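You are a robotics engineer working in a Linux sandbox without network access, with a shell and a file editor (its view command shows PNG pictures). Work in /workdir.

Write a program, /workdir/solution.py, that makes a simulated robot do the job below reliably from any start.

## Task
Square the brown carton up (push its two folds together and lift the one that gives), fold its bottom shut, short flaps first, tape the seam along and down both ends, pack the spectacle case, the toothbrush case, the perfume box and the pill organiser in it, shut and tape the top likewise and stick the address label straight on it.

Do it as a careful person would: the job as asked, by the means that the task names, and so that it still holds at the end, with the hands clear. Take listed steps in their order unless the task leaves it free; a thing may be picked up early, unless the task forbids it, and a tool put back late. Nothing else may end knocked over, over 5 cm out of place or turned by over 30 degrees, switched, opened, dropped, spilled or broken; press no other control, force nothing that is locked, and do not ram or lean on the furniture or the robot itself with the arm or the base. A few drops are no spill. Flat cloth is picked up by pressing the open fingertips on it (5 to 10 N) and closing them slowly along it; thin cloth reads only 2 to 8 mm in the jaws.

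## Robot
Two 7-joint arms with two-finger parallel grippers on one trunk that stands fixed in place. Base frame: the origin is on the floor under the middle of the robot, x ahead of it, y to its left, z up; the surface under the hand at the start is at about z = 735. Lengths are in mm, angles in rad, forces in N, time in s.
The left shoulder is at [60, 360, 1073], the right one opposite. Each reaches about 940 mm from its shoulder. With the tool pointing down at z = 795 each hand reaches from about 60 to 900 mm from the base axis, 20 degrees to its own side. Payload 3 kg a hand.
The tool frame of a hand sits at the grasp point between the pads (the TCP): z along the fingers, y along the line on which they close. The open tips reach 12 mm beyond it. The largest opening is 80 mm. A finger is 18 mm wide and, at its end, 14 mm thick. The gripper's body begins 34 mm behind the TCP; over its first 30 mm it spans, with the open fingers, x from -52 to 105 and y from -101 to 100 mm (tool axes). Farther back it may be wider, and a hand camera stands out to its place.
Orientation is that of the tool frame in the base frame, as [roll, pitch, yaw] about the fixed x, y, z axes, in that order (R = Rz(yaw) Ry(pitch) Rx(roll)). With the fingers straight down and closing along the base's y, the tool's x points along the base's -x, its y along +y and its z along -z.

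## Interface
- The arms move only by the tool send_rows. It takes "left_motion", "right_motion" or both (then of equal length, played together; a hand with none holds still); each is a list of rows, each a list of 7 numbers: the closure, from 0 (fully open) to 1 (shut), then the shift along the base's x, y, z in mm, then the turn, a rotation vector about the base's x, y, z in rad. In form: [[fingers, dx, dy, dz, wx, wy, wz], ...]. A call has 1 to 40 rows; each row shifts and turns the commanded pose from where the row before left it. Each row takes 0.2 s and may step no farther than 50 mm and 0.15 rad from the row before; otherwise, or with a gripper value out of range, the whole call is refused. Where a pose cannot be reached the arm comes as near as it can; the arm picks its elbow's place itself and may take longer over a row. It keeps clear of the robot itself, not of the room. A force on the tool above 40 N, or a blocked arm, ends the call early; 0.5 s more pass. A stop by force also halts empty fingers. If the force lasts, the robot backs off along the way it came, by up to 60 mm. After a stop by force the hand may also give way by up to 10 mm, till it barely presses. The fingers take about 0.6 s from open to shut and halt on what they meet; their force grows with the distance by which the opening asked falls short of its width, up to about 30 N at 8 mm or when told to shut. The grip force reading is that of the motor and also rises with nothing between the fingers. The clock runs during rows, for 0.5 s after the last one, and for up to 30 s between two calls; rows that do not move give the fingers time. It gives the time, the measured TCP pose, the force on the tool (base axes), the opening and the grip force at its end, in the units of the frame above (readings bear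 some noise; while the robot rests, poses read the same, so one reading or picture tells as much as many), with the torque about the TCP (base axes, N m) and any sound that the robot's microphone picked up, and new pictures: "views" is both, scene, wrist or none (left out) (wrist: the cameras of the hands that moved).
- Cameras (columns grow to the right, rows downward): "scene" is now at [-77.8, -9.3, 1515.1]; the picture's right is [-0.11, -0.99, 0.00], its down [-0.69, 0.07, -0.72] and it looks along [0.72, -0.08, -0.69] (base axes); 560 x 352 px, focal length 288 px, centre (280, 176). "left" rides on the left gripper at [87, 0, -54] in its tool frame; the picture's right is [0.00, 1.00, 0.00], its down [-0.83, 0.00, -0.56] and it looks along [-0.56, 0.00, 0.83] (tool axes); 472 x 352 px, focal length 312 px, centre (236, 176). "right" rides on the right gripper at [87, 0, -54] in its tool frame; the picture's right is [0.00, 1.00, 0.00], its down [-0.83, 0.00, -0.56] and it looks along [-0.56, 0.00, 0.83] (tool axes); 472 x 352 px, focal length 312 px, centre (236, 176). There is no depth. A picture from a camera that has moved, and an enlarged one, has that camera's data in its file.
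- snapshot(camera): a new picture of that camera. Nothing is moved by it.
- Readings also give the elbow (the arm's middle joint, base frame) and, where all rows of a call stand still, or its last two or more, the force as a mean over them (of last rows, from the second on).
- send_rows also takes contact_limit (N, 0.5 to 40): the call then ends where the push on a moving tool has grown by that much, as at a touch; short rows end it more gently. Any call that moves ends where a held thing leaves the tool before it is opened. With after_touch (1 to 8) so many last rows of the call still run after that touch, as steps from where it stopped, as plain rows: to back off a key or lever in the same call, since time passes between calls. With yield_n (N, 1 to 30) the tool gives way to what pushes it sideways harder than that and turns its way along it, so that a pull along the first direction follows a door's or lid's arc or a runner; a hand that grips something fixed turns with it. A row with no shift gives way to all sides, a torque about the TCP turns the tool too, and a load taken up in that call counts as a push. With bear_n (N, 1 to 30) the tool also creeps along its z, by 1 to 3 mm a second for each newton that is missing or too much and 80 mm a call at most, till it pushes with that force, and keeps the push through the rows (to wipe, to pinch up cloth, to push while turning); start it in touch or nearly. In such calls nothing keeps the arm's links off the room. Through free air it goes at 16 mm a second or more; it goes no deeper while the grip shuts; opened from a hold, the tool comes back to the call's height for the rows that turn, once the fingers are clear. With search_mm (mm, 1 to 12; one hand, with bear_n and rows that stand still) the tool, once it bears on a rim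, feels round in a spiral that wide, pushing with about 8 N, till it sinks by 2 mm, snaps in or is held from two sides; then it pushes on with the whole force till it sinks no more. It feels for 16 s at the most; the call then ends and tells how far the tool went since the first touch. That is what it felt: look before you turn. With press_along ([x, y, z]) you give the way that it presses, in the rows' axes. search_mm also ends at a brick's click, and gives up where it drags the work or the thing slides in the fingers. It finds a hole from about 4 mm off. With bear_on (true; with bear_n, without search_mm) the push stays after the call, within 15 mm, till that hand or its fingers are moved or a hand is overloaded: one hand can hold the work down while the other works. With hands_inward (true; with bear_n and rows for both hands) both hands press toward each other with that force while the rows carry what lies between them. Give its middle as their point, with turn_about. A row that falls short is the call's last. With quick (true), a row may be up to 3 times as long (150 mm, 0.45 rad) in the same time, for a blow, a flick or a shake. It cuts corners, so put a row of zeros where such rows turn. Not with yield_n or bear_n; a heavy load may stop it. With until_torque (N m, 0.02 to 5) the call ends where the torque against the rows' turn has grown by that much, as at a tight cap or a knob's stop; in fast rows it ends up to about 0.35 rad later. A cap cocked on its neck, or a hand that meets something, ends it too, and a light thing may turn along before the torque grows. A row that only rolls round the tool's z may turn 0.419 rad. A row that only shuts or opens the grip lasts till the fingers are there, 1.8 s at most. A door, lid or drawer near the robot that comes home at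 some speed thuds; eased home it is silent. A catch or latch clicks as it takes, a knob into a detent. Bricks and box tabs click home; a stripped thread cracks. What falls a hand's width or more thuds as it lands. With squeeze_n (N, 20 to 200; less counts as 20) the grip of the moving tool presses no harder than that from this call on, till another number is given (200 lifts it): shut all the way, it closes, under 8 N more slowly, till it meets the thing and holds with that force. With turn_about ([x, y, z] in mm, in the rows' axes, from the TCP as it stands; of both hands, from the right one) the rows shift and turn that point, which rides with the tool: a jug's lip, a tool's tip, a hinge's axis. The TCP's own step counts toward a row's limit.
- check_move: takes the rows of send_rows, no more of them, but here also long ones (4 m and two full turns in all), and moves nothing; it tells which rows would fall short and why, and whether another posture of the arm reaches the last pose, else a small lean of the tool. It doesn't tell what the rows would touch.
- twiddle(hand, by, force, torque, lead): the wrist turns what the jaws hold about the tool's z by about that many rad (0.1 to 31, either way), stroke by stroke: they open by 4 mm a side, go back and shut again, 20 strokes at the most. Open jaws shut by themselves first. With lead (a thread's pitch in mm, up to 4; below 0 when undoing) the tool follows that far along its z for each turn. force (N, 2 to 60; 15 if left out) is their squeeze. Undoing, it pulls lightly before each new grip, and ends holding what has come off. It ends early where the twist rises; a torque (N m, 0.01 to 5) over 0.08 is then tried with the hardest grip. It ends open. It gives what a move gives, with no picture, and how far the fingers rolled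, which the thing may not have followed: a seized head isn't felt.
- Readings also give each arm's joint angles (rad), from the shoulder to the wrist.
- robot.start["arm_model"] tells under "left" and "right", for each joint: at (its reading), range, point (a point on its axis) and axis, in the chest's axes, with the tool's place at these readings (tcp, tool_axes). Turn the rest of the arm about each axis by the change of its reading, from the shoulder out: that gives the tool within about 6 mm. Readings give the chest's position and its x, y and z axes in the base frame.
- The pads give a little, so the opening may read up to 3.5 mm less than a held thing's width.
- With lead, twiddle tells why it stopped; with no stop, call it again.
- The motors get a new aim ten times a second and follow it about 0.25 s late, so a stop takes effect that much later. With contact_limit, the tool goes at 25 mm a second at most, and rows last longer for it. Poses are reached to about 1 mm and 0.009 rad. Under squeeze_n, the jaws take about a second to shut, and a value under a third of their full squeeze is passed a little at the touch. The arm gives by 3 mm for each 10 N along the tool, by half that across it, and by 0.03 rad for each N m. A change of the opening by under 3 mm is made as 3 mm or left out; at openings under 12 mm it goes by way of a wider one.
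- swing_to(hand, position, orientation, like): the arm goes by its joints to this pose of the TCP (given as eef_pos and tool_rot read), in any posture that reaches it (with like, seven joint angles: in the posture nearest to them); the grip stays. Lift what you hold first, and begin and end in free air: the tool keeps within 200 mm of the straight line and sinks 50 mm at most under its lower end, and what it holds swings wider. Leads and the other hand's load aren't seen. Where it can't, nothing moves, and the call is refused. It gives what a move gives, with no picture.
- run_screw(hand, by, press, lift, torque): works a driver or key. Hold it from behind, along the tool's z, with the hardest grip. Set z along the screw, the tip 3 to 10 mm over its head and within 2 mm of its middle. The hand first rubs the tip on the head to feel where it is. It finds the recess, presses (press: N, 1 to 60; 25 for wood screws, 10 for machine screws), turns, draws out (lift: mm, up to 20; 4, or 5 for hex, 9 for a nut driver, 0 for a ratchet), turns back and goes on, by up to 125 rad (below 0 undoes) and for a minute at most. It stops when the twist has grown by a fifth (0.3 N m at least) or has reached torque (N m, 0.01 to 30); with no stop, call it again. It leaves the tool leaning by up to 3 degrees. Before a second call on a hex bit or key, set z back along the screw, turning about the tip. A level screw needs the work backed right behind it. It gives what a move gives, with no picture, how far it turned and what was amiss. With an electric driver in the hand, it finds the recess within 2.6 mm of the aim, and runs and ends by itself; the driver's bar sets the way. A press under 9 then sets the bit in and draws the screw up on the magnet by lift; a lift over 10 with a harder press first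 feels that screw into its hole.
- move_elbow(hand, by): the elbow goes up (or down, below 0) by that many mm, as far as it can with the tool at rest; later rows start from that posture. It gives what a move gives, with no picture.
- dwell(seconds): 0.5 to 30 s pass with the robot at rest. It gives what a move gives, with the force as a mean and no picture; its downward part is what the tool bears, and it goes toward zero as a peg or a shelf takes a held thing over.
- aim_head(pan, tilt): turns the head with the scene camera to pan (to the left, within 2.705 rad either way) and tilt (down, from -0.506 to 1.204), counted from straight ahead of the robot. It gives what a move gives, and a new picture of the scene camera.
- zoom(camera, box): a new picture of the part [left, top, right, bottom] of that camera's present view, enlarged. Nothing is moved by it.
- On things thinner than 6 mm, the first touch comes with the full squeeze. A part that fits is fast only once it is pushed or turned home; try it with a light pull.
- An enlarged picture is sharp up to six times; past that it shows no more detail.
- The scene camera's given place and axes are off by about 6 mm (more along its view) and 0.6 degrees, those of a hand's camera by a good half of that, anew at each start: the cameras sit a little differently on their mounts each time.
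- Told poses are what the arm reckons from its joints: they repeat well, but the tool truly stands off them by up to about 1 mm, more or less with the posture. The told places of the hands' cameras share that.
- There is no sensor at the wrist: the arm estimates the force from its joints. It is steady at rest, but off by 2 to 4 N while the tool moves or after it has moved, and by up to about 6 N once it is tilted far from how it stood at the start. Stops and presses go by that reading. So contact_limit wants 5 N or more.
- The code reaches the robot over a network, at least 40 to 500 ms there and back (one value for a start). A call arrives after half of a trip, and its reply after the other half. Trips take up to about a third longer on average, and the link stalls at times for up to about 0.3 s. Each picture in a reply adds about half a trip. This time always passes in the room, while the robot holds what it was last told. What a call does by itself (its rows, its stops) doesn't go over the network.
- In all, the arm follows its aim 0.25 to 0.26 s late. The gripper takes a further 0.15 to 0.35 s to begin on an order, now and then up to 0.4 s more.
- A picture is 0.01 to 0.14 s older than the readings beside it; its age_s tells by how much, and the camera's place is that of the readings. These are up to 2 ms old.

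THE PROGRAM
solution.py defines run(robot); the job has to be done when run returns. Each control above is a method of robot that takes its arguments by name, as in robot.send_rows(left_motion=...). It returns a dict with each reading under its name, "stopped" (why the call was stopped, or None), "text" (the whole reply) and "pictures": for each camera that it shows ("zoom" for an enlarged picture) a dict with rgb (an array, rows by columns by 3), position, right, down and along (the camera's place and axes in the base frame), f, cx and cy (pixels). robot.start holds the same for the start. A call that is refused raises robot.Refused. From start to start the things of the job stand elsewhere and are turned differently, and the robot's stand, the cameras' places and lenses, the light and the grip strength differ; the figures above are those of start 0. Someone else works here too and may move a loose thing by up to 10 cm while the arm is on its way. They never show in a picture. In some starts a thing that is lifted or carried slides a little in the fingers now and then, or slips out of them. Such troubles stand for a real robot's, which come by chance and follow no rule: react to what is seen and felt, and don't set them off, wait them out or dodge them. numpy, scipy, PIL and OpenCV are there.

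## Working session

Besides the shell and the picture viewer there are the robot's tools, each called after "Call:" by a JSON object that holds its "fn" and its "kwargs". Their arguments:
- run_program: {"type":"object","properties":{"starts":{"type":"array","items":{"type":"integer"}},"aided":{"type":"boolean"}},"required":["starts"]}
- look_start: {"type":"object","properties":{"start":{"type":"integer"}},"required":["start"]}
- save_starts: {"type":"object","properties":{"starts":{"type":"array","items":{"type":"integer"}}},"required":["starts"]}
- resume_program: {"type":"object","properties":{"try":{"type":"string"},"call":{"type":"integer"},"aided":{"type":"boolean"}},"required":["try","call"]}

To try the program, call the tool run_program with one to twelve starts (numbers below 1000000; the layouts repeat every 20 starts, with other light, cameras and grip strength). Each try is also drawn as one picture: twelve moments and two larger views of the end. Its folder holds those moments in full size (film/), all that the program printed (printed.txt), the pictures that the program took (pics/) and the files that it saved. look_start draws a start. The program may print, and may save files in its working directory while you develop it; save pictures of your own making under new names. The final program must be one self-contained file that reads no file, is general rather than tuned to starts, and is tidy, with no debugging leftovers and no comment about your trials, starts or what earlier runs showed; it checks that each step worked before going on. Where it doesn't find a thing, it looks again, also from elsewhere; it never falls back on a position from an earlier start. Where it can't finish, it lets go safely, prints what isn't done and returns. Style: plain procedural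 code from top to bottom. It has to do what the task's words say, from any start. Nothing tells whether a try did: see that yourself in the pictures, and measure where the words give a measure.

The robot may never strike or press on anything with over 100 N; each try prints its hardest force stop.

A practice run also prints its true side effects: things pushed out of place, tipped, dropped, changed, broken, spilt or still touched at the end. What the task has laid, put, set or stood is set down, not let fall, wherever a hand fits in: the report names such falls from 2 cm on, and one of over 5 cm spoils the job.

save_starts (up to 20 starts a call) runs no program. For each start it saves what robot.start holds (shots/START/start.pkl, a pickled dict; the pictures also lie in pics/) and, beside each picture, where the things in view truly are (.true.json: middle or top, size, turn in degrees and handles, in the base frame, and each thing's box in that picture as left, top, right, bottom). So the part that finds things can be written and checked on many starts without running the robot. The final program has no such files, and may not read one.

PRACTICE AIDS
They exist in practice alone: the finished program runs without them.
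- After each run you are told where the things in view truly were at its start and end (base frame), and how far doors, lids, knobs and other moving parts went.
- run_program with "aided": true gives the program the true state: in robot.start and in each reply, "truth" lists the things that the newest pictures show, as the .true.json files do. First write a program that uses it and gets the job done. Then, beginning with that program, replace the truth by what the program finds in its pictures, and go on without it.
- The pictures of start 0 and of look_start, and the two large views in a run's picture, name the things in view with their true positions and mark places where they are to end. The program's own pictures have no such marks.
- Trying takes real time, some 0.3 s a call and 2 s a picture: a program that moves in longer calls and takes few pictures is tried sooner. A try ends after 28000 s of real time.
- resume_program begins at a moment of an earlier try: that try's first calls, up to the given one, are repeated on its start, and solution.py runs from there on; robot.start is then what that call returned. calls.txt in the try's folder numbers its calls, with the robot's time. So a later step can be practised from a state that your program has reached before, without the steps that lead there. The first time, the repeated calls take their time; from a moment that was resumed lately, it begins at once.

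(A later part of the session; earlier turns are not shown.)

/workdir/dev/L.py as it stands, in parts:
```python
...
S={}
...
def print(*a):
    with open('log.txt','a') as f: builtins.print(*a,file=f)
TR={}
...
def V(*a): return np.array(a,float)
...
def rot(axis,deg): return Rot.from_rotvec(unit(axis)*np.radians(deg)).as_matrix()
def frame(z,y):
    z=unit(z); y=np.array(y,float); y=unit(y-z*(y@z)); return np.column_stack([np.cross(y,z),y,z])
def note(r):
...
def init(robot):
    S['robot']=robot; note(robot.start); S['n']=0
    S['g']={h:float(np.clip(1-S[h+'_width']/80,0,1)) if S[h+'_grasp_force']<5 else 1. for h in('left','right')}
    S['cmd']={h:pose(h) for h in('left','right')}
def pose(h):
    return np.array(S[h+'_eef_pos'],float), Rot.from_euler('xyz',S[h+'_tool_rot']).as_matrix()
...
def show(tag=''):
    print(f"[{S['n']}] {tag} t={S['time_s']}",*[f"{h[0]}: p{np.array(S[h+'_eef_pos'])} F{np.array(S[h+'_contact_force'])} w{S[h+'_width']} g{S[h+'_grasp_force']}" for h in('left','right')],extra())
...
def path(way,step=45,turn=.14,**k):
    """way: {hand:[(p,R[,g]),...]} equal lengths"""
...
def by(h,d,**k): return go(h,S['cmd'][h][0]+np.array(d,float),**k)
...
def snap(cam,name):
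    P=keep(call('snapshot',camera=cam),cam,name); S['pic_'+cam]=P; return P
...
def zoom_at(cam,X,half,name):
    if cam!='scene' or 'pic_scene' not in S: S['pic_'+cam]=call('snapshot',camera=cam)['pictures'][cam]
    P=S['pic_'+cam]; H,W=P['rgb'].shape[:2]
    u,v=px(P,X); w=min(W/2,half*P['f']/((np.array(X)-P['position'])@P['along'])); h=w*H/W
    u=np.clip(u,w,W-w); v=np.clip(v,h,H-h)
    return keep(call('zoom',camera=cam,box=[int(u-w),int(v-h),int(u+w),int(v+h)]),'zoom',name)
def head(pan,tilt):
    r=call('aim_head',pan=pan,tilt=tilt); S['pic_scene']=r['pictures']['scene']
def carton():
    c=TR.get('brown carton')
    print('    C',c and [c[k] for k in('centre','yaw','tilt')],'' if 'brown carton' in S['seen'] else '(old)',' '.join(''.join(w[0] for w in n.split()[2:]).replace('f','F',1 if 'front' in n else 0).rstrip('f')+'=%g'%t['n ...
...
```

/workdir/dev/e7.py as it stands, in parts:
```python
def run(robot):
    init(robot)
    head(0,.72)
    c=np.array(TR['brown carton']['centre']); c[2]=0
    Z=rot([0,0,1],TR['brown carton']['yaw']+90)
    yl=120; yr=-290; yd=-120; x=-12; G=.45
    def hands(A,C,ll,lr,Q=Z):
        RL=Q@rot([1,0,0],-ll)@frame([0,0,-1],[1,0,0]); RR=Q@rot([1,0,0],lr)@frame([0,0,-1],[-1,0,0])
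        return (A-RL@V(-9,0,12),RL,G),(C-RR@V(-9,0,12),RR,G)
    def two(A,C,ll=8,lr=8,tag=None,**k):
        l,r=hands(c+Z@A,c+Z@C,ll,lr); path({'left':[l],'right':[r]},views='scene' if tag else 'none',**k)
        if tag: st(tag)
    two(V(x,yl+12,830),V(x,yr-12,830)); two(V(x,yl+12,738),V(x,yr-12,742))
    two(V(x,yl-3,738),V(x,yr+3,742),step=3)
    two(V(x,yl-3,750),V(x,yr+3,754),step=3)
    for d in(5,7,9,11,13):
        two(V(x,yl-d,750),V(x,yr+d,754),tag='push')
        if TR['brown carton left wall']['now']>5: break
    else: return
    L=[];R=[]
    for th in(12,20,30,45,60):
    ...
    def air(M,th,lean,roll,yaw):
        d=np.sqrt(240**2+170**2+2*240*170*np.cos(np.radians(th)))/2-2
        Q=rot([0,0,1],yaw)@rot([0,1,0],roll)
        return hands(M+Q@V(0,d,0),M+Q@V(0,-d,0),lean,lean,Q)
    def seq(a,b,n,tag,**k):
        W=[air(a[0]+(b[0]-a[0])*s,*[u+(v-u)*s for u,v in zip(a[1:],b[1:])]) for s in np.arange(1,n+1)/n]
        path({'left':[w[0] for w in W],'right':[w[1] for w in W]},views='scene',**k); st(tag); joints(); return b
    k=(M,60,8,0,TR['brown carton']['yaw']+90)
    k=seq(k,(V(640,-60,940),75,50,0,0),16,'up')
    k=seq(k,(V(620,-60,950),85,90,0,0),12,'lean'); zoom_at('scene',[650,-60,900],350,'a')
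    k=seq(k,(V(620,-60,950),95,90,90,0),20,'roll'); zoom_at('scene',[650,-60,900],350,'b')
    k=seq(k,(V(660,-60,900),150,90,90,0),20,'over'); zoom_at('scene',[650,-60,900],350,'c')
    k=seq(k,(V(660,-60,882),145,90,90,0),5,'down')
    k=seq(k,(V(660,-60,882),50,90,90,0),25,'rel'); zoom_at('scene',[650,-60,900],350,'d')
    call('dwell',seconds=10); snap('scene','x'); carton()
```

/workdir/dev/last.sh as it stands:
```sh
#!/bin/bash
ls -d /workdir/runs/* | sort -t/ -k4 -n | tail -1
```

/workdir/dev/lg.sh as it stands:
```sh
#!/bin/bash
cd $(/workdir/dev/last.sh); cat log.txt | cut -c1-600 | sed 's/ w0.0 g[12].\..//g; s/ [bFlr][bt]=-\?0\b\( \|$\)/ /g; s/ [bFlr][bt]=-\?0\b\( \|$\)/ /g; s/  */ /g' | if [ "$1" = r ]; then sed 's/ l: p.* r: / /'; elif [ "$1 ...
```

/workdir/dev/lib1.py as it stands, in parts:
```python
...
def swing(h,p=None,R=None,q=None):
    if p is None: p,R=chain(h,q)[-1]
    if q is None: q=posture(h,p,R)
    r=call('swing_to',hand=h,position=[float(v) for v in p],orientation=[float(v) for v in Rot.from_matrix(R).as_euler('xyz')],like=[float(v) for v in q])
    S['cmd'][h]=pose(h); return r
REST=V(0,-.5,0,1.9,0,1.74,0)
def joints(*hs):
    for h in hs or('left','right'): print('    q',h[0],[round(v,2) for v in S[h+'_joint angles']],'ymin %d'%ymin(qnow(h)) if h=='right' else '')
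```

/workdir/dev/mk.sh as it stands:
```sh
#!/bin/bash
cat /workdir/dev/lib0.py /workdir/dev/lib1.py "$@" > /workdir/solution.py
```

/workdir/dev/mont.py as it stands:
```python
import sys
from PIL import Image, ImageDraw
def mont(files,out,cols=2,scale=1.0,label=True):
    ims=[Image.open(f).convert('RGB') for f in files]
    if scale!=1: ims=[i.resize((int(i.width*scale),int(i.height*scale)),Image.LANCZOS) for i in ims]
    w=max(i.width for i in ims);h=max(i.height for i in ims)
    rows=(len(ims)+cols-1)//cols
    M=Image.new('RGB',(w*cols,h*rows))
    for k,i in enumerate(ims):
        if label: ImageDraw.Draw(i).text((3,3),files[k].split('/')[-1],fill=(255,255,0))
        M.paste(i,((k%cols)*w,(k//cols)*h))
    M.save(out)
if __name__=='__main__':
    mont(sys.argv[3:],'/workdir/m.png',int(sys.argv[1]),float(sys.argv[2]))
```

View /workdir/m.png

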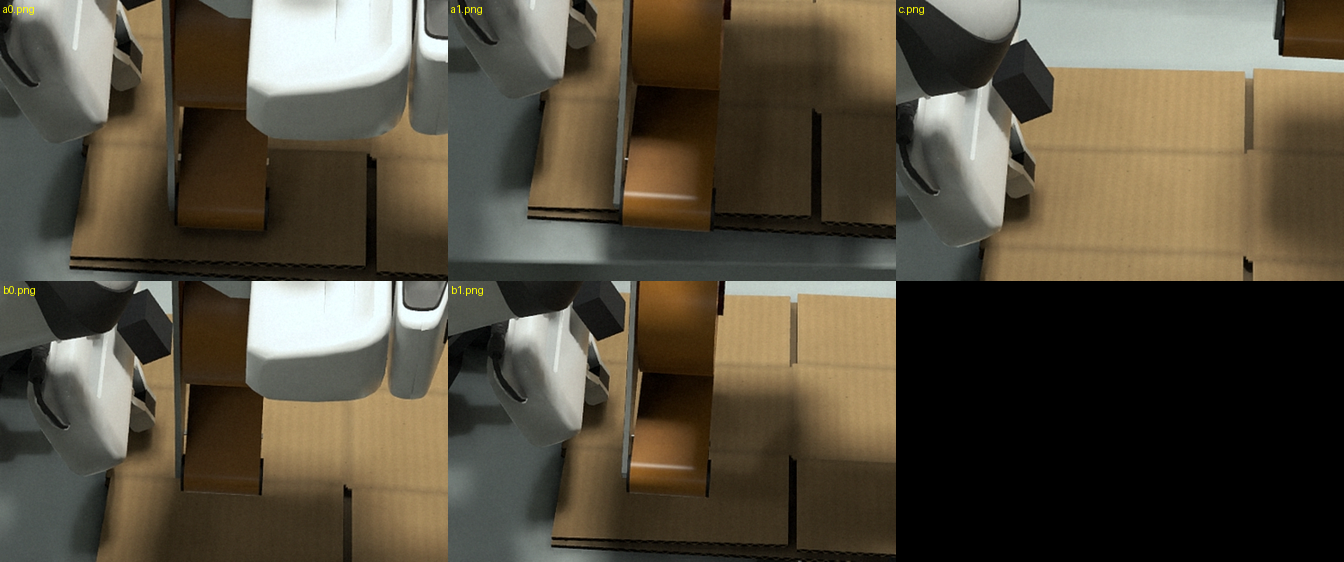

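```bash
cd /workdir; python3 - <<'E'
s=open('dev/e7.py').read()
s=s.replace("    head(0,.72)\n","    head(-.4,.6); head(0,.72)\n")
s=s[:s.index("    k=seq(k,(V(640")]+'''    Y=c[1]-60; X=c[0]-30
    k=seq(k,(V(X-30,Y,940),75,50,0,0),16,'up')
    k=seq(k,(V(X-50,Y,950),85,90,0,0),12,'lean')
    k=seq(k,(V(X-50,Y,950),95,90,90,0),20,'roll')
    k=seq(k,(V(X,Y,900),126,90,90,0),14,'over')
    k=seq(k,(V(X,Y,883),126,90,90,0),5,'down')
    k=seq(k,(V(X,Y,883),60,90,90,0),25,'rel')
    path({h:[(S['cmd'][h][0]+V(0,0,200),None)] for h in('left','right')})
    for h in('left','right'): swing(h,q=REST)
    head(0,.72); zoom_at('scene',[X,Y,900],300,'a'); carton()
    for n in S['seen']:
        if 'carton' in n: print(TR[n])
'''
open('dev/e12.py','w').write(s)
E
dev/mk.sh dev/e12.py
```

```text
(no output)
```

Call:
{"fn": "run_program", "kwargs": {"starts": [14], "aided": true}}

```text
start 14: the program ran to its end; ended at 16 s after 11 calls; force stops 1, the hardest at 40 N; side effects: none; picture: runs/020_start14/film.png
truly, at the start (base frame, mm): brown carton middle [713.0, -28.0, 737.0], turned -93.0 degrees; spectacle case middle [615.0, 276.0, 752.0], turned 95.0 degrees; brown carton inside top [668.0, -26.0, 823.0], turned -93.0 degrees; toothbrush case middle [673.0, -465.0, 748.0], turned -82.0 degrees; perfume box middle [703.0, 228.0, 753.0], turned -72.0 degrees; pill organiser middle [591.0, -396.0, 746.0], turned 77.0 degrees; address label middle [814.0, 200.0, 810.0], turned -93.0 degrees; brown carton back bottom flap middle [611.0, -193.0, 747.0], turned to 0.0 degrees (shut 90.0, open 0.0); brown carton back wall middle [705.0, -197.0, 747.0], turned to 178.0 degrees (shut 90.0, open 0.0); label feeder middle [840.0, 199.0,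 772.0], turned -93.0 degrees; brown carton left bottom flap middle [625.0, 12.0, 744.0], turned to 0.0 degrees (shut 90.0, open 0.0); brown carton front bottom flap middle [619.0, -23.0, 737.0], turned to 0.0 degrees (shut 90.0, open 0.0); brown carton left wall middle [714.0, 7.0, 744.0], turned to 2.0 degrees (shut 90.0, open 0.0); brown carton back top flap middle [798.0, -202.0, 747.0], turned to 0.0 degrees (shut 90.0, open 0.0); brown carton left top flap middle [804.0, 3.0, 744.0], turned to 0.0 degrees (shut 90.0, open 0.0); brown carton front top flap middle [806.0, -32.0, 737.0], turned to 0.0 degrees (shut 90.0, open 0.0)
truly, at the end (base frame, mm): brown carton middle [713.0, -29.0, 737.0], turned -93.0 degrees; spectacle case middle [615.0, 276.0, 752.0], turned 95.0 degrees; brown carton inside top [668.0, -27.0, 824.0], turned -93.0 degrees; toothbrush case middle [673.0, -465.0, 748.0], turned -82.0 degrees; perfume box middle [703.0, 228.0, 753.0], turned -72.0 degrees; pill organiser middle [591.0, -396.0, 746.0], turned 77.0 degrees; address label middle [814.0, 200.0, 810.0], turned -93.0 degrees; brown carton right wall middle [702.0, -234.0, 740.0], turned to 2.0 degrees (shut 90.0, open 0.0); brown carton left wall middle [715.0, 6.0, 744.0], turned to 2.0 degrees (shut 90.0, open 0.0); brown carton right bottom flap middle [612.0, -229.0, 740.0], turned to 0.2 degrees (shut 90.0, open 0.0); brown carton left bottom flap middle [625.0, 11.0, 744.0], turned to 0.0 degrees (shut 90.0, open 0.0); brown carton back wall middle [704.0, -199.0, 747.0], turned to 178.0 degrees (shut 90.0, open 0.0); brown carton right top flap middle [791.0, -239.0, 740.0], turned to -0.0 degrees (shut 90.0, open 0.0); brown carton left top flap middle [804.0, 1.0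, 744.0], turned to 0.0 degrees (shut 90.0, open 0.0); brown carton back bottom flap middle [610.0, -194.0, 747.0], turned to 0.0 degrees (shut 90.0, open 0.0); brown carton front bottom flap middle [619.0, -24.0, 737.0], turned to -0.0 degrees (shut 90.0, open 0.0)
truly, parts that move: brown carton back bottom flap turns from 90 (shut) to 0 (open) degrees: 0 at the start, 0 to 0 on the way, 0 at the end; brown carton back wall turns from 90 (shut) to 0 (open) degrees: 178 at the start, 178 to 178 on the way, 178 at the end; brown carton left bottom flap turns from 90 (shut) to 0 (open) degrees: 0 at the start, 0 to 0 on the way, 0 at the end; brown carton front bottom flap turns from 90 (shut) to 0 (open) degrees: 0 at the start, 0 to 0 on the way, -0 at the end; brown carton left wall turns from 90 (shut) to 0 (open) degrees: 2 at the start, 2 to 2 on the way, 2 at the end; brown carton back top flap turns from 90 (shut) to 0 (open) degrees: 0 at the start, 0 to 0 on the way, 0 at the end; brown carton left top flap turns from 90 (shut) to 0 (open) degrees: 0 at the start, 0 to 0 on the way, 0 at the end; brown carton front top flap turns from 90 (shut) to 0 (open) degrees: 0 at the start, 0 to 0 on the way, -0 at the end
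```

```bash
cd /workdir; dev/lg.sh | sed "s/brown carton//; s/'//g; s/moves: turns, //; s/, shut_open.*//; s/\.0\b//g"; d=$(dev/last.sh); tail -1 $d/calls.txt; cp $d/a.png m.png
```

```text
[7] push t=11.7 l: p[708.1 98.3 760.8] F[-0.9 -1.2 1.4] w43.9 g0.1 r: p[ 685.1 -322.6 765.2] F[-1. 1.3 -0.5] w43.9 g0.1 
 C [[713, -29, 737], -93, 0] bw=178 lt=0 lw=2
[8] push t=12.6 l: p[707.9 96.1 760.8] F[-1.5 -1.2 1.8] w43.9 g0.1 r: p[ 685.2 -320.5 765.1] F[-1.1 0.3 0.1] w43.9 g0 
 C [[713, -29, 737], -93, 0] bw=178 lt=0 lw=2
[9] push t=13.5 l: p[707.8 94.2 760.6] F[-0.7 0.8 -0.2] w43.9 g0 r: p[ 685.9 -318.4 764.9] F[-1.6 -0.1 -0.1] w43.9 g0 
 C [[713, -29, 737], -93, 0] bw=178 lt=0 lw=2
[10] push t=14.5 l: p[707.8 92.3 760.7] F[-0.1 -1.2 0.3] w43.9 g0 r: p[ 686.1 -316.5 764.8] F[-0.8 -0.6 -0.2] w43.9 g0.1 
 C [[713, -29, 737], -93, 0] bw=178 lt=0 lw=2
[11] push t=15.4 l: p[708.1 90.3 760.7] F[-0.2 1.2 0.4] w43.9 g0.1 r: p[ 686.3 -314.5 765. ] F[-0.6 -0.9 0. ] w43.9 g0 
 C [[713, -29, 737], -93, 0] bw=178 lt=0 lw=2
11 15.4 s send_rowscp: cannot stat '/workdir/runs/020_start14/a.png': No such file or directory
```

View /workdir/m.png

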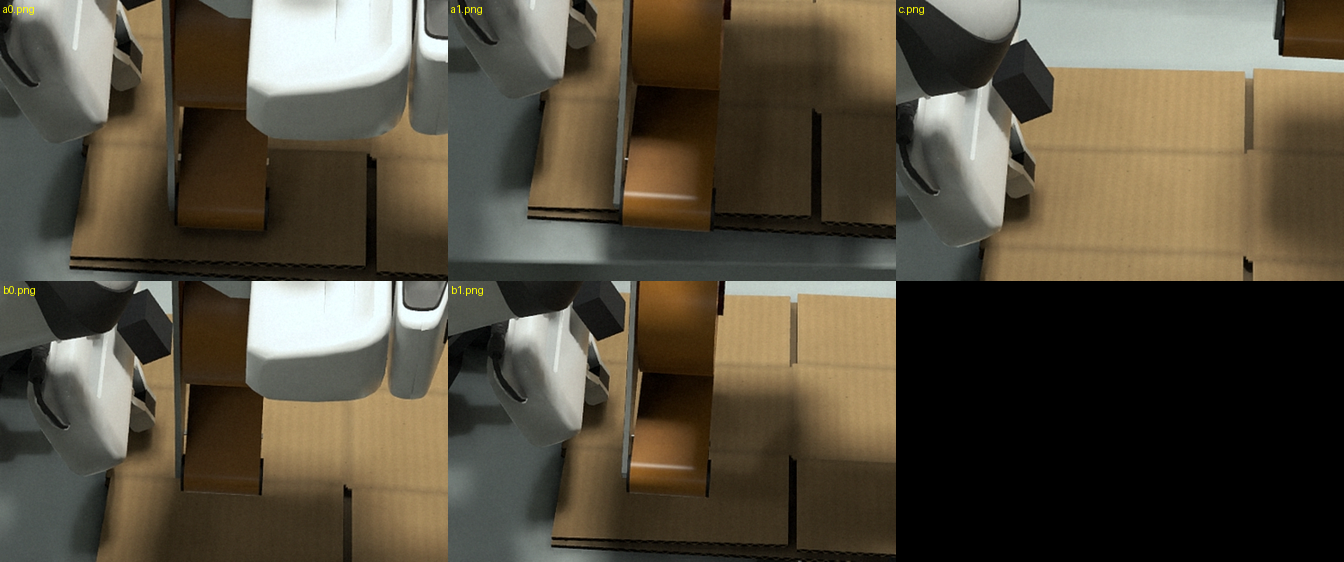

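```bash
cd /workdir; d=$(dev/last.sh); cat $d/printed.txt | tail -5; cat $d/calls.txt; diff <(sed -n '/^def run/,$p' runs/012_start14/solution.py) dev/e7.py; head -8 runs/012_start14/log.txt | cut -c1-250; ls $d/film; python3 dev/mont.py 3 .8 $(ls $d/film/* | sed -n '4,9p')
```

```text
1 1.3 s aim_head
2 2.8 s aim_head
3 5.9 s send_rows
4 7.5 s send_rows
5 9.4 s send_rows
6 10.8 s send_rows
7 11.7 s send_rows
8 12.6 s send_rows
9 13.5 s send_rows
10 14.5 s send_rows
11 15.4 s send_rows
[6] push t=9.6 l: p[708.2 102.  759.9] F[-0.4  6.3  0. ] w43.9 g0.4 r: p[ 685.5 -327.   763.9] F[ 1.4 -6.6 -1.3] w43.9 g0.0 
    C [[713.0, -27.0, 746.0], -93.0, 0]  bb=0 bt=0 bw=178 Fb=0 Ft=0 lb=0 lt=0 lw=2
[7] push t=10.5 l: p[707.9 101.4 759.3] F[ 0.6 10.  -0.8] w43.9 g0.3 r: p[ 685.9 -326.8  764.2] F[  0.3 -10.   -0.4] w43.9 g0.1 
    C [[713.0, -28.0, 742.0], -93.0, 2]  bb=0 bt=0 bw=173 Fb=0 lb=0 lt=0 lw=7 rb=-0
[8] 60 t=13.5 l: p[707.5  81.2 849.3] F[ 0.   6.7 -0.3] w43.9 g0.2 r: p[ 687.4 -297.9  846. ] F[-0.8 -5.4  0.6] w43.9 g0.1 
    C [[713.0, -38.0, 787.0], -93.0, 25]  bb=0 bt=0 bw=120.6 Fb=0 lb=0 lt=0 lw=59.4 rb=-0 rw=59.4
    q l [0.09, 0.76, 0.35, 1.6, -0.15, 0.78, -1.17] elbow [ 331.  308. 1248.]
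    q r [-0.11, 0.56, 0.2, 1.92, 0.05, 0.66, -1.5] elbow [ 296. -370. 1298.]
00_0s.png
01_1s.png
02_3s.png
03_3s.png
04_9s.png
05_12s.png
06_13s.png
07_14s.png
08_14s.png
09_14s.png
10_15s.png
11_16s.png
```

View /workdir/m.png

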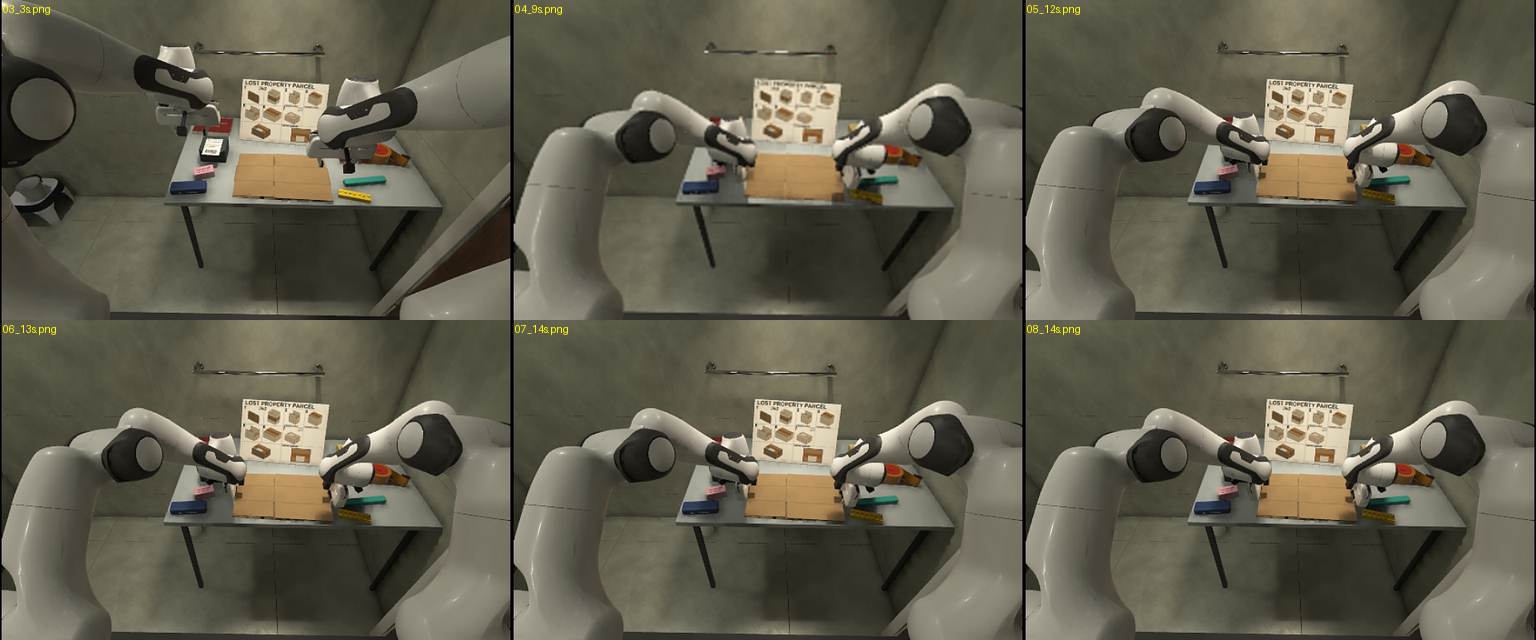

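```bash
cd /workdir; cat >> dev/lib1.py <<'E'
def call(name,**k):
    S['n']+=1
    r=note(getattr(S['robot'],name)(**k))
    if r.get('stopped') and 'contact_limit' not in k: show('STOPPED '+name)
    elif 'out of reach' in r['text']: show('REACH')
    return r
E
sed -i 's/two(V(x,yl+12,738),V(x,yr-12,742))$/two(V(x,yl+12,755),V(x,yr-12,759),step=25); two(V(x,yl+12,738),V(x,yr-12,742),step=5); show()/' dev/e12.py; dev/mk.sh dev/e12.py
```

```text
(no output)
```

Call:
{"fn": "run_program", "kwargs": {"starts": [14], "aided": true}}

```text
start 14: the program ran to its end; ended at 17 s after 12 calls; force stops 0; side effects: lp carton right is still touched; lp carton left is still touched; picture: runs/021_start14/film.png
truly, at the start (base frame, mm): brown carton middle [713.0, -28.0, 737.0], turned -93.0 degrees; spectacle case middle [615.0, 276.0, 752.0], turned 95.0 degrees; brown carton inside top [668.0, -26.0, 823.0], turned -93.0 degrees; toothbrush case middle [673.0, -465.0, 748.0], turned -82.0 degrees; perfume box middle [703.0, 228.0, 753.0], turned -72.0 degrees; pill organiser middle [591.0, -396.0, 746.0], turned 77.0 degrees; address label middle [814.0, 200.0, 810.0], turned -93.0 degrees; brown carton back bottom flap middle [611.0, -193.0, 747.0], turned to 0.0 degrees (shut 90.0, open 0.0); brown carton back wall middle [705.0, -197.0, 747.0], turned to 178.0 degrees (shut 90.0, open 0.0); label feeder middle [840.0, 199.0, 772.0], turned -93.0 degrees; brown carton left bottom flap middle [625.0, 12.0, 744.0], turned to 0.0 degrees (shut 90.0, open 0.0); brown carton front bottom flap middle [619.0, -23.0, 737.0], turned to 0.0 degrees (shut 90.0, open 0.0); brown carton left wall middle [714.0, 7.0, 744.0], turned to 2.0 degrees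 (shut 90.0, open 0.0); brown carton back top flap middle [798.0, -202.0, 747.0], turned to 0.0 degrees (shut 90.0, open 0.0); brown carton left top flap middle [804.0, 3.0, 744.0], turned to 0.0 degrees (shut 90.0, open 0.0); brown carton front top flap middle [806.0, -32.0, 737.0], turned to 0.0 degrees (shut 90.0, open 0.0)
truly, at the end (base frame, mm): brown carton middle [714.0, -27.0, 747.0], turned -93.0 degrees; spectacle case middle [615.0, 276.0, 752.0], turned 95.0 degrees; brown carton inside top [670.0, -24.0, 834.0], turned -93.0 degrees; toothbrush case middle [673.0, -465.0, 748.0], turned -82.0 degrees; perfume box middle [703.0, 228.0, 753.0], turned -72.0 degrees; pill organiser middle [591.0, -396.0, 746.0], turned 77.0 degrees; address label middle [814.0, 200.0, 810.0], turned -93.0 degrees; brown carton left wall middle [716.0, 8.0, 753.0], turned to 2.0 degrees (shut 90.0, open 0.0); brown carton right wall middle [704.0, -232.0, 752.0], turned to 2.0 degrees (shut 90.0, open 0.0); brown carton right bottom flap middle [614.0, -227.0, 752.0], turned to -0.0 degrees (shut 90.0, open 0.0); brown carton left bottom flap middle [626.0, 13.0, 754.0], turned to 0.0 degrees (shut 90.0, open 0.0); brown carton back wall middle [706.0, -197.0, 758.0], turned to 178.0 degrees (shut 90.0, open 0.0); brown carton left top flap middle [806.0, 3.0, 753.0], turned to 0.0 degrees (shut 90.0, open 0.0); brown carton right top flap middle [794.0, -237.0, 752.0], turned to -0.0 degrees (shut 90.0, open 0.0); brown carton back bottom flap middle [612.0, -192.0, 758.0], turned to 0.0 degrees (shut 90.0, open 0.0); brown carton front bottom flap middle [621.0, -22.0, 747.0], turned to 0.0 degrees (shut 90.0, open 0.0)
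truly, parts that move: brown carton back bottom flap turns from 90 (shut) to 0 (open) degrees: 0 at the start, 0 to 0 on the way, 0 at the end; brown carton back wall turns from 90 (shut) to 0 (open) degrees: 178 at the start, 178 to 178 on the way, 178 at the end; brown carton left bottom flap turns from 90 (shut) to 0 (open) degrees: 0 at the start, 0 to 0 on the way, 0 at the end; brown carton front bottom flap turns from 90 (shut) to 0 (open) degrees: 0 at the start, 0 to 0 on the way, 0 at the end; brown carton left wall turns from 90 (shut) to 0 (open) degrees: 2 at the start, 2 to 2 on the way, 2 at the end; brown carton back top flap turns from 90 (shut) to 0 (open) degrees: 0 at the start, 0 to 0 on the way, 0 at the end; brown carton left top flap turns from 90 (shut) to 0 (open) degrees: 0 at the start, 0 to 0 on the way, 0 at the end; brown carton front top flap turns from 90 (shut) to 0 (open) degrees: 0 at the start, 0 to 0 on the way, 0 at the end
```

```bash
cd /workdir; dev/lg.sh | sed "s/brown carton//; s/'//g; s/moves: turns, //; s/, shut_open.*//; s/\.0\b//g"; d=$(dev/last.sh); tail -1 $d/calls.txt; cp $d/a.png m.png
```

```text
[5] t=8.8 l: p[708.8 114.4 749. ] F[ 0.7 -2. 1.1] w43.9 g0.1 r: p[ 684.3 -340.2 753.1] F[2. 0.2 1.2] w43.9 g0.1 
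[8] push t=12.9 l: p[708. 102. 759.5] F[-0.2 7. -1.1] w43.9 g0 r: p[ 685.5 -327.2 764.4] F[-1.5 -6.8 -1.6] w43.9 g0.4 
 C [[713, -28, 748], -93, 0] bw=178 lt=0 lw=2
[9] push t=13.8 l: p[708.6 101.9 759.3] F[-1.2 10.1 -1.4] w43.9 g0 r: p[ 685.6 -327.1 764.1] F[ -1.4 -10.1 -1.2] w43.9 g0 
 C [[713, -28, 747], -93, 0] bw=178 lt=0 lw=2
[10] push t=14.7 l: p[708.9 101.9 759.2] F[-1.1 13.8 -0.8] w43.9 g0.1 r: p[ 686.2 -326.9 764.8] F[ -1.5 -13.8 -1. ] w43.9 g0 
 C [[714, -28, 747], -93, 1] bw=178 lt=0 lw=2
[11] push t=15.9 l: p[708.8 101.9 759.5] F[-0.3 17.8 0.6] w43.9 g0 r: p[ 686.4 -326.8 764.5] F[ -1.3 -17.3 -0.8] w43.9 g0.1 
 C [[714, -27, 747], -93, 0] bw=178 lt=0 lw=2
[12] push t=16.8 l: p[709.3 102.1 758.7] F[-0.1 20.5 -0.3] w43.9 g0 r: p[ 686.7 -326.5 764.1] F[ -1.6 -21. -0.8] w43.9 g0.1 
 C [[714, -27, 747], -93, 1] bw=178 lt=0 lw=2
12 16.8 s send_rowscp: cannot stat '/workdir/runs/021_start14/a.png': No such file or directory
```

```bash
cd /workdir; cat > dev/e13.py <<'E'
def run(robot):
    init(robot)
    head(0,.72)
    # left lean, left height, right lean, right height, lift left, lift right
    for ll,hl,lr,hr,ul,ur in[(8,738.5,8,743,0,20),(8,738.5,-10,739,0,20),(8,738.5,-10,739,12,12),(8,738.5,-5,739,20,0),(8,738.5,0,739,20,0),(0,736.5,0,737,20,0),(0,736.5,0,737,40,0),(8,738.5,8,743,20,0),(8,738.5,8,744.5,0,20),(8,740,-10,739,0,20),(4,737.3,-10,739,8,20),(4,737.3,-3,739,20,8)]:
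        snap('scene','x')
        c=np.array(TR['brown carton']['centre']); c[2]=0
        Z=rot([0,0,1],TR['brown carton']['yaw']+90)
        yl=120; yr=-290; x=-5; G=.45
        def two(dl,zl,dr,zr,**k):
            RL=Z@rot([1,0,0],-ll)@frame([0,0,-1],[1,0,0]); RR=Z@rot([1,0,0],lr)@frame([0,0,-1],[-1,0,0])
            A=c+Z@V(x,yl-dl,zl); C=c+Z@V(x,yr+dr+min(0,9*np.radians(lr)),zr)
            path({'left':[(A-RL@V(-9,0,12),RL,G)],'right':[(C-RR@V(-9,0,12),RR,G)]},**k)
        gap=lambda:np.linalg.norm(pose('left')[0]-pose('right')[0])
        push=lambda:(S['left_contact_force'][1]-S['right_contact_force'][1])/2
        two(-10,790,-10,790); two(-10,hl+12,-10,hr+12,step=20); two(-10,hl,-10,hr,step=4)
        two(3.5,hl,3.5,hr,step=4); g0=gap(); out='%.1f'%push()
        two(3.5,hl+ul,3.5,hr+ur,step=4); out+=' lifted %.1f |'%push()
        for d in(6,8,10,12,14):
            two(d,hl+ul,d,hr+ur); out+=' %.1f/%.1f'%(push(),g0-gap())
            if g0-gap()>4: break
        snap('scene','x'); print(ll,hl,lr,hr,ul,ur,':',out,'theta',TR['brown carton left wall']['now'],TR['brown carton']['centre'],TR['brown carton']['tilt'])
        two(3,hl+ul,3,hr+ur,step=4);two(3,hl+1,3,hr+1,step=4); two(-10,hl+1,-10,hr+1,step=6); two(-10,790,-10,790)
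E
dev/mk.sh dev/e13.py
```

```text
(no output)
```

Call:
{"fn": "run_program", "kwargs": {"starts": [14], "aided": true}}

```text
start 14: the program ran to its end; ended at 208 s after 193 calls; force stops 0; side effects: none; picture: runs/022_start14/film.png
truly, at the start (base frame, mm): brown carton middle [713.0, -28.0, 737.0], turned -93.0 degrees; spectacle case middle [615.0, 276.0, 752.0], turned 95.0 degrees; brown carton inside top [668.0, -26.0, 823.0], turned -93.0 degrees; toothbrush case middle [673.0, -465.0, 748.0], turned -82.0 degrees; perfume box middle [703.0, 228.0, 753.0], turned -72.0 degrees; pill organiser middle [591.0, -396.0, 746.0], turned 77.0 degrees; address label middle [814.0, 200.0, 810.0], turned -93.0 degrees; brown carton back bottom flap middle [611.0, -193.0, 747.0], turned to 0.0 degrees (shut 90.0, open 0.0); brown carton back wall middle [705.0, -197.0, 747.0], turned to 178.0 degrees (shut 90.0, open 0.0); label feeder middle [840.0, 199.0, 772.0], turned -93.0 degrees; brown carton left bottom flap middle [625.0, 12.0, 744.0], turned to 0.0 degrees (shut 90.0, open 0.0); brown carton front bottom flap middle [619.0, -23.0, 737.0], turned to 0.0 degrees (shut 90.0, open 0.0); brown carton left wall middle [714.0, 7.0, 744.0], turned to 2.0 degrees (shut 90.0, open 0.0); brown carton back top flap middle [798.0, -202.0, 747.0], turned to 0.0 degrees (shut 90.0, open 0.0); brown carton left top flap middle [804.0, 3.0, 744.0], turned to 0.0 degrees (shut 90.0, open 0.0); brown carton front top flap middle [806.0, -32.0, 737.0], turned to 0.0 degrees (shut 90.0, open 0.0)
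truly, at the end (base frame, mm): brown carton middle [711.0, -23.0, 737.0], turned -93.0 degrees; spectacle case middle [615.0, 276.0, 752.0], turned 95.0 degrees; brown carton inside top [666.0, -21.0, 823.0], turned -93.0 degrees; toothbrush case middle [673.0, -465.0, 748.0], turned -82.0 degrees; perfume box middle [703.0, 228.0, 753.0], turned -72.0 degrees; pill organiser middle [591.0, -396.0, 746.0], turned 77.0 degrees; address label middle [814.0, 201.0, 810.0], turned -93.0 degrees; brown carton left wall middle [712.0, 12.0, 744.0], turned to 2.0 degrees (shut 90.0, open 0.0); brown carton right wall middle [700.0, -228.0, 740.0], turned to 2.0 degrees (shut 90.0, open 0.0); brown carton left bottom flap middle [623.0, 16.0, 744.0], turned to 0.0 degrees (shut 90.0, open 0.0); brown carton right bottom flap middle [611.0, -224.0, 740.0], turned to -0.0 degrees (shut 90.0, open 0.0); brown carton back wall middle [702.0, -193.0, 747.0], turned to 178.0 degrees (shut 90.0, open 0.0); brown carton left top flap middle [802.0, 7.0, 744.0], turned to 0.0 degrees (shut 90.0, open 0.0); brown carton right top flap middle [790.0, -233.0, 740.0], turned to 0.3 degrees (shut 90.0, open 0.0); label feeder middle [839.0, 199.0, 772.0], turned -93.0 degrees; brown carton back bottom flap middle [608.0, -188.0, 747.0], turned to -0.0 degrees (shut 90.0, open 0.0)
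truly, parts that move: brown carton back bottom flap turns from 90 (shut) to 0 (open) degrees: 0 at the start, 0 to 0 on the way, -0 at the end; brown carton back wall turns from 90 (shut) to 0 (open) degrees: 178 at the start, 168.9 to 178 on the way, 178 at the end; brown carton left bottom flap turns from 90 (shut) to 0 (open) degrees: 0 at the start, 0 to 0 on the way, 0 at the end; brown carton front bottom flap turns from 90 (shut) to 0 (open) degrees: 0 at the start, 0 to 0 on the way, 0 at the end; brown carton left wall turns from 90 (shut) to 0 (open) degrees: 2 at the start, 2 to 11.1 on the way, 2 at the end; brown carton back top flap turns from 90 (shut) to 0 (open) degrees: 0 at the start, 0 to 0 on the way, -0 at the end; brown carton left top flap turns from 90 (shut) to 0 (open) degrees: 0 at the start, 0 to 0 on the way, 0 at the end; brown carton front top flap turns from 90 (shut) to 0 (open) degrees: 0 at the start, 0 to 0.2 on the way, 0.1 at the end
```

```bash
cd /workdir; dev/lg.sh
```

```text
8 738.5 8 743 0 20 : 5.6 lifted 5.6 | 9.0/0.3 11.4/1.2 15.7/1.4 18.4/1.5 22.8/1.8 theta 8.5 [714.0, -28.0, 737.0] 0
8 738.5 -10 739 0 20 : 6.6 lifted 4.3 | 9.5/0.5 12.6/0.5 15.7/1.6 18.9/1.6 21.9/1.7 theta 8.8 [714.0, -28.0, 737.0] 0
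8 738.5 -10 739 12 12 : 6.0 lifted 5.6 | 10.7/0.2 14.1/0.4 16.9/0.6 20.6/0.6 23.7/1.1 theta 7.9 [714.0, -26.0, 742.0] 2
8 738.5 -5 739 20 0 : 6.3 lifted 5.4 | 9.9/0.2 13.1/0.5 15.2/0.5 19.6/0.5 22.1/1.0 theta 5.7 [713.0, -24.0, 746.0] 4
8 738.5 0 739 20 0 : 7.6 lifted 6.9 | 11.2/1.0 14.1/1.2 16.5/1.5 20.3/1.2 24.2/1.4 theta 6.2 [713.0, -24.0, 746.0] 4
0 736.5 0 737 20 0 : 9.3 lifted 7.2 | 11.4/0.3 14.3/0.3 17.6/0.7 20.8/0.8 24.4/0.8 theta 6.2 [713.0, -23.0, 746.0] 5
0 736.5 0 737 40 0 : 6.9 lifted 5.4 | 11.3/-0.7 13.3/-0.5 16.6/0.7 19.9/1.0 22.4/1.1 theta 11.1 [712.0, -22.0, 756.0] 9
8 738.5 8 743 20 0 : 7.5 lifted 7.2 | 10.9/0.9 14.6/1.2 17.2/1.2 20.9/1.4 24.6/1.5 theta 4.4 [712.0, -21.0, 746.0] 4
8 738.5 8 744.5 0 20 : 7.2 lifted 5.5 | 10.4/1.3 13.8/1.4 16.6/1.5 20.1/1.8 23.8/1.9 theta 9.0 [712.0, -25.0, 737.0] 0
8 740 -10 739 0 20 : 8.5 lifted 6.0 | 10.1/0.2 13.2/0.3 16.9/0.4 20.2/0.8 23.6/1.8 theta 8.6 [713.0, -24.0, 737.0] 0
4 737.3 -10 739 8 20 : 9.1 lifted 8.1 | 13.3/0.1 15.1/0.1 18.6/1.2 21.2/1.5 24.8/1.8 theta 9.9 [713.0, -24.0, 739.0] 1
4 737.3 -3 739 20 8 : 9.4 lifted 6.7 | 10.3/-0.1 13.8/1.1 17.3/1.4 22.1/1.4 25.6/1.4 theta 8.5 [712.0, -24.0, 745.0] 4
```

```bash
cd /workdir; cat > dev/e13.py <<'E'
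def run(robot):
    init(robot)
    head(0,.72)
    for ll,hl,lr,hr in[(6,738,-6,739),(6,739.5,-6,739),(0,736.5,0,737),(0,736.5,-6,738),(6,738,8,743.5),(6,738,8,742),(6,738,0,738),(6,738,-10,739),(4,737.3,-6,739),(6,741,-6,739)]:
        snap('scene','x')
        c=np.array(TR['brown carton']['centre']); c[2]=0
        Z=rot([0,0,1],TR['brown carton']['yaw']+90)
        yl=120; yr=-290; x=-5; G=.45
        def pp(dl,zl,dr,zr):
            RL=Z@rot([1,0,0],-ll)@frame([0,0,-1],[1,0,0]); RR=Z@rot([1,0,0],lr)@frame([0,0,-1],[-1,0,0])
            A=c+Z@V(x,yl-dl,zl); C=c+Z@V(x,yr+dr+min(0,9*np.radians(lr)),zr)
            return (A-RL@V(-9,0,12),RL,G),(C-RR@V(-9,0,12),RR,G)
        def two(*W,**k):
            W=[pp(*w) for w in W]; path({'left':[w[0] for w in W],'right':[w[1] for w in W]},**k)
        gap=lambda:np.linalg.norm(pose('left')[0]-pose('right')[0])
        push=lambda:(S['left_contact_force'][1]-S['right_contact_force'][1])/2
        def dia(th,pre):
            t,a=np.radians([th,th*.415])
            return 240*(1-np.cos(a))+pre,hl+240*np.sin(a)+1,170*(1-np.cos(t-a))+pre,hr+170*np.sin(t-a)-3
        two((-10,790,-10,790)); two((-10,hl+12,-10,hr+12),step=20); two((-10,hl,-10,hr),step=4)
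        two((7,hl,7,hr),step=4); g0=gap(); out='%.1f |'%push()
        for th,pre in((6,7),(12,7),(20,6),(28,5)):
            two(dia(th,pre),step=5); out+=' %.1f/%.1f'%(push(),g0-gap())
        snap('scene','x'); print(ll,hl,lr,hr,':',out,'theta',TR['brown carton left wall']['now'],TR['brown carton']['centre'],TR['brown carton']['tilt'])
        two(dia(20,4),dia(12,3),(3,hl+2,3,hr+2),step=6); two((-10,hl+2,-10,hr+2),step=6); two((-10,790,-10,790))
E
dev/mk.sh dev/e13.py
```

```text
(no output)
```

Call:
{"fn": "run_program", "kwargs": {"starts": [14], "aided": true}}

```text
start 14: the program ran to its end; ended at 164 s after 131 calls; force stops 0; side effects: none; picture: runs/023_start14/film.png
truly, at the start (base frame, mm): brown carton middle [713.0, -28.0, 737.0], turned -93.0 degrees; spectacle case middle [615.0, 276.0, 752.0], turned 95.0 degrees; brown carton inside top [668.0, -26.0, 823.0], turned -93.0 degrees; toothbrush case middle [673.0, -465.0, 748.0], turned -82.0 degrees; perfume box middle [703.0, 228.0, 753.0], turned -72.0 degrees; pill organiser middle [591.0, -396.0, 746.0], turned 77.0 degrees; address label middle [814.0, 200.0, 810.0], turned -93.0 degrees; brown carton back bottom flap middle [611.0, -193.0, 747.0], turned to 0.0 degrees (shut 90.0, open 0.0); brown carton back wall middle [705.0, -197.0, 747.0], turned to 178.0 degrees (shut 90.0, open 0.0); label feeder middle [840.0, 199.0, 772.0], turned -93.0 degrees; brown carton left bottom flap middle [625.0, 12.0, 744.0], turned to 0.0 degrees (shut 90.0, open 0.0); brown carton front bottom flap middle [619.0, -23.0, 737.0], turned to 0.0 degrees (shut 90.0, open 0.0); brown carton left wall middle [714.0, 7.0, 744.0], turned to 2.0 degrees (shut 90.0, open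 0.0); brown carton back top flap middle [798.0, -202.0, 747.0], turned to 0.0 degrees (shut 90.0, open 0.0); brown carton left top flap middle [804.0, 3.0, 744.0], turned to 0.0 degrees (shut 90.0, open 0.0); brown carton front top flap middle [806.0, -32.0, 737.0], turned to 0.0 degrees (shut 90.0, open 0.0)
truly, at the end (base frame, mm): brown carton middle [711.0, -41.0, 737.0], turned -93.0 degrees; spectacle case middle [615.0, 276.0, 752.0], turned 95.0 degrees; brown carton inside top [666.0, -38.0, 823.0], turned -93.0 degrees; toothbrush case middle [673.0, -465.0, 748.0], turned -82.0 degrees; perfume box middle [703.0, 228.0, 753.0], turned -72.0 degrees; pill organiser middle [591.0, -396.0, 746.0], turned 77.0 degrees; address label middle [814.0, 200.0, 810.0], turned -93.0 degrees; brown carton left wall middle [712.0, -4.0, 758.0], turned to 11.5 degrees (shut 90.0, open 0.0); brown carton right wall middle [700.0, -244.0, 754.0], turned to 11.5 degrees (shut 90.0, open 0.0); brown carton left bottom flap middle [623.0, 1.0, 758.0], turned to 0.0 degrees (shut 90.0, open 0.0); brown carton right bottom flap middle [610.0, -239.0, 754.0], turned to -0.0 degrees (shut 90.0, open 0.0); brown carton back wall middle [702.0, -207.0, 775.0], turned to 168.5 degrees (shut 90.0, open 0.0); brown carton left top flap middle [802.0, -8.0, 758.0], turned to 0.0 degrees (shut 90.0, open 0.0); brown carton right top flap middle [790.0, -249.0, 754.0], turned to -0.0 degrees (shut 90.0, open 0.0); label feeder middle [840.0, 199.0, 772.0], turned -93.0 degrees; brown carton back bottom flap middle [608.0, -202.0, 775.0], turned to 0.0 degrees (shut 90.0, open 0.0)
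truly, parts that move: brown carton back bottom flap turns from 90 (shut) to 0 (open) degrees: 0 at the start, 0 to 0 on the way, 0 at the end; brown carton back wall turns from 90 (shut) to 0 (open) degrees: 178 at the start, 141.1 to 178 on the way, 168.5 at the end; brown carton left bottom flap turns from 90 (shut) to 0 (open) degrees: 0 at the start, 0 to 0 on the way, 0 at the end; brown carton front bottom flap turns from 90 (shut) to 0 (open) degrees: 0 at the start, 0 to 0 on the way, 0 at the end; brown carton left wall turns from 90 (shut) to 0 (open) degrees: 2 at the start, 2 to 38.9 on the way, 11.5 at the end; brown carton back top flap turns from 90 (shut) to 0 (open) degrees: 0 at the start, 0 to 0 on the way, 0 at the end; brown carton left top flap turns from 90 (shut) to 0 (open) degrees: 0 at the start, 0 to 0 on the way, 0 at the end; brown carton front top flap turns from 90 (shut) to 0 (open) degrees: 0 at the start, 0 to 0 on the way, 0 at the end
```

```bash
cd /workdir; dev/lg.sh
```

```text
6 738 -6 739 : 10.4 | 11.2/-0.2 11.2/0.0 9.2/6.1 6.6/12.0 theta 29.3 [713.0, -30.0, 761.0] 12
6 739.5 -6 739 : 11.4 | 11.3/0.1 11.7/2.2 8.5/6.1 6.1/11.7 theta 30.3 [714.0, -30.0, 761.0] 12
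0 736.5 0 737 : 10.9 | 10.2/0.6 9.3/3.2 8.6/6.9 6.9/13.1 theta 31.4 [714.0, -32.0, 761.0] 12
0 736.5 -6 738 : 13.5 | 10.2/0.6 10.2/2.8 8.8/7.6 4.9/13.9 theta 32.9 [714.0, -33.0, 761.0] 12
6 738 8 743.5 : 12.2 | 10.7/1.1 9.1/3.2 5.3/7.9 2.8/14.3 theta 33.5 [713.0, -34.0, 761.0] 12
6 738 8 742 : 9.3 | 8.0/1.2 8.3/4.0 4.5/8.7 3.2/14.6 theta 33.7 [713.0, -37.0, 761.0] 11
6 738 0 738 : 11.7 | 10.3/1.5 9.1/4.2 6.3/9.1 3.3/16.4 theta 35.9 [712.0, -40.0, 761.0] 12
6 738 -10 739 : 13.9 | 11.4/1.6 12.1/4.5 8.2/10.2 5.9/17.8 theta 37.1 [711.0, -42.0, 761.0] 12
4 737.3 -6 739 : 13.3 | 12.1/2.1 10.8/4.8 8.2/10.9 2.6/18.5 theta 38.3 [711.0, -44.0, 761.0] 12
6 741 -6 739 : 13.7 | 11.9/1.8 9.3/5.0 6.2/11.2 3.3/18.6 theta 38.9 [710.0, -47.0, 761.0] 12
```

```bash
cd /workdir; cat > dev/e12.py <<'E'
def run(robot):
    init(robot)
    head(0,.72)
    c=np.array(TR['brown carton']['centre']); c[2]=0
    yaw=TR['brown carton']['yaw']+90
    Z=rot([0,0,1],yaw)
    yl=120; yr=-290; yd=-120; x=-3; G=.45; TIP=V(-9,0,12)
    def hands(A,C,ll,lr,Q=Z):
        RL=Q@rot([1,0,0],-ll)@frame([0,0,-1],[1,0,0]); RR=Q@rot([1,0,0],lr)@frame([0,0,-1],[-1,0,0])
        return (A-RL@TIP,RL,G),(C-RR@TIP,RR,G)
    def two(*W,**k):
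        W=[hands(c+Z@V(x,yl-dl,zl),c+Z@V(x,yr+dr,zr),6,8) for dl,zl,dr,zr in W]; path({'left':[w[0] for w in W],'right':[w[1] for w in W]},**k)
    push=lambda:(S['left_contact_force'][1]-S['right_contact_force'][1])/2
    two((-10,830,-10,830)); two((-10,750,-10,750),step=20)
    zt={}
    for h in('left','right'):
        by(h,[0,0,-20],step=1.5,contact_limit=6); p,R=pose(h); zt[h]=(p+R@V(9,0,12))[2]; show('table %.1f'%zt[h]); by(h,[0,0,3])
    hl=zt['left']+2.5; hr=zt['right']+8.5
    two((-10,hl,-10,hr),(7,hl,7,hr),step=4); print(push())
    def dia(th,pre):
        t,a=np.radians([th,th*.415])
        return 240*(1-np.cos(a))+pre,hl+240*np.sin(a)+1,170*(1-np.cos(t-a))+pre,hr+170*np.sin(t-a)-3
    two(dia(6,7),dia(12,7),dia(20,6),dia(28,5),step=5); print(push())
    two(dia(45,4),dia(60,3),step=10); print(push()); joints()
    dl,zl,dr,zr=dia(60,3); M=c+Z@V(x,(yl-dl+yr+dr)/2,(zl+zr)/2)
    def air(M,th,lean,roll,yaw):
        d=np.sqrt(240**2+170**2+2*240*170*np.cos(np.radians(th)))/2-2
        Q=rot([0,0,1],yaw)@rot([0,1,0],roll)
        return hands(M+Q@V(0,d,0),M+Q@V(0,-d,0),lean,lean,Q)
    def seq(a,b,n,tag,**k):
        W=[air(a[0]+(b[0]-a[0])*s,*[u+(v-u)*s for u,v in zip(a[1:],b[1:])]) for s in np.arange(1,n+1)/n]
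        path({'left':[w[0] for w in W],'right':[w[1] for w in W]},views='scene',**k); print(tag,'%.1f'%push()); carton(); joints(); return b
    k=(M,60,7,0,yaw)
    Y=c[1]-60; X=c[0]-30
    k=seq(k,(V(X-30,Y,940),75,50,0,0),16,'up')
    k=seq(k,(V(X-50,Y,950),85,90,0,0),12,'lean')
    k=seq(k,(V(X-50,Y,950),95,90,90,0),20,'roll')
    k=seq(k,(V(X,Y,900),126,90,90,0),14,'over')
    k=seq(k,(V(X,Y,874),126,90,90,0),5,'down')
    k=seq(k,(V(X,Y,874),60,90,90,0),25,'rel')
    path({h:[(S['cmd'][h][0]+V(0,0,200),None)] for h in('left','right')}); joints()
    for h in('left','right'): swing(h,q=REST)
    head(0,.72); zoom_at('scene',[X,Y,900],300,'a'); carton()
    for n in S['seen']:
        if 'carton' in n: print(TR[n])
E
dev/mk.sh dev/e12.py
```

```text
(no output)
```

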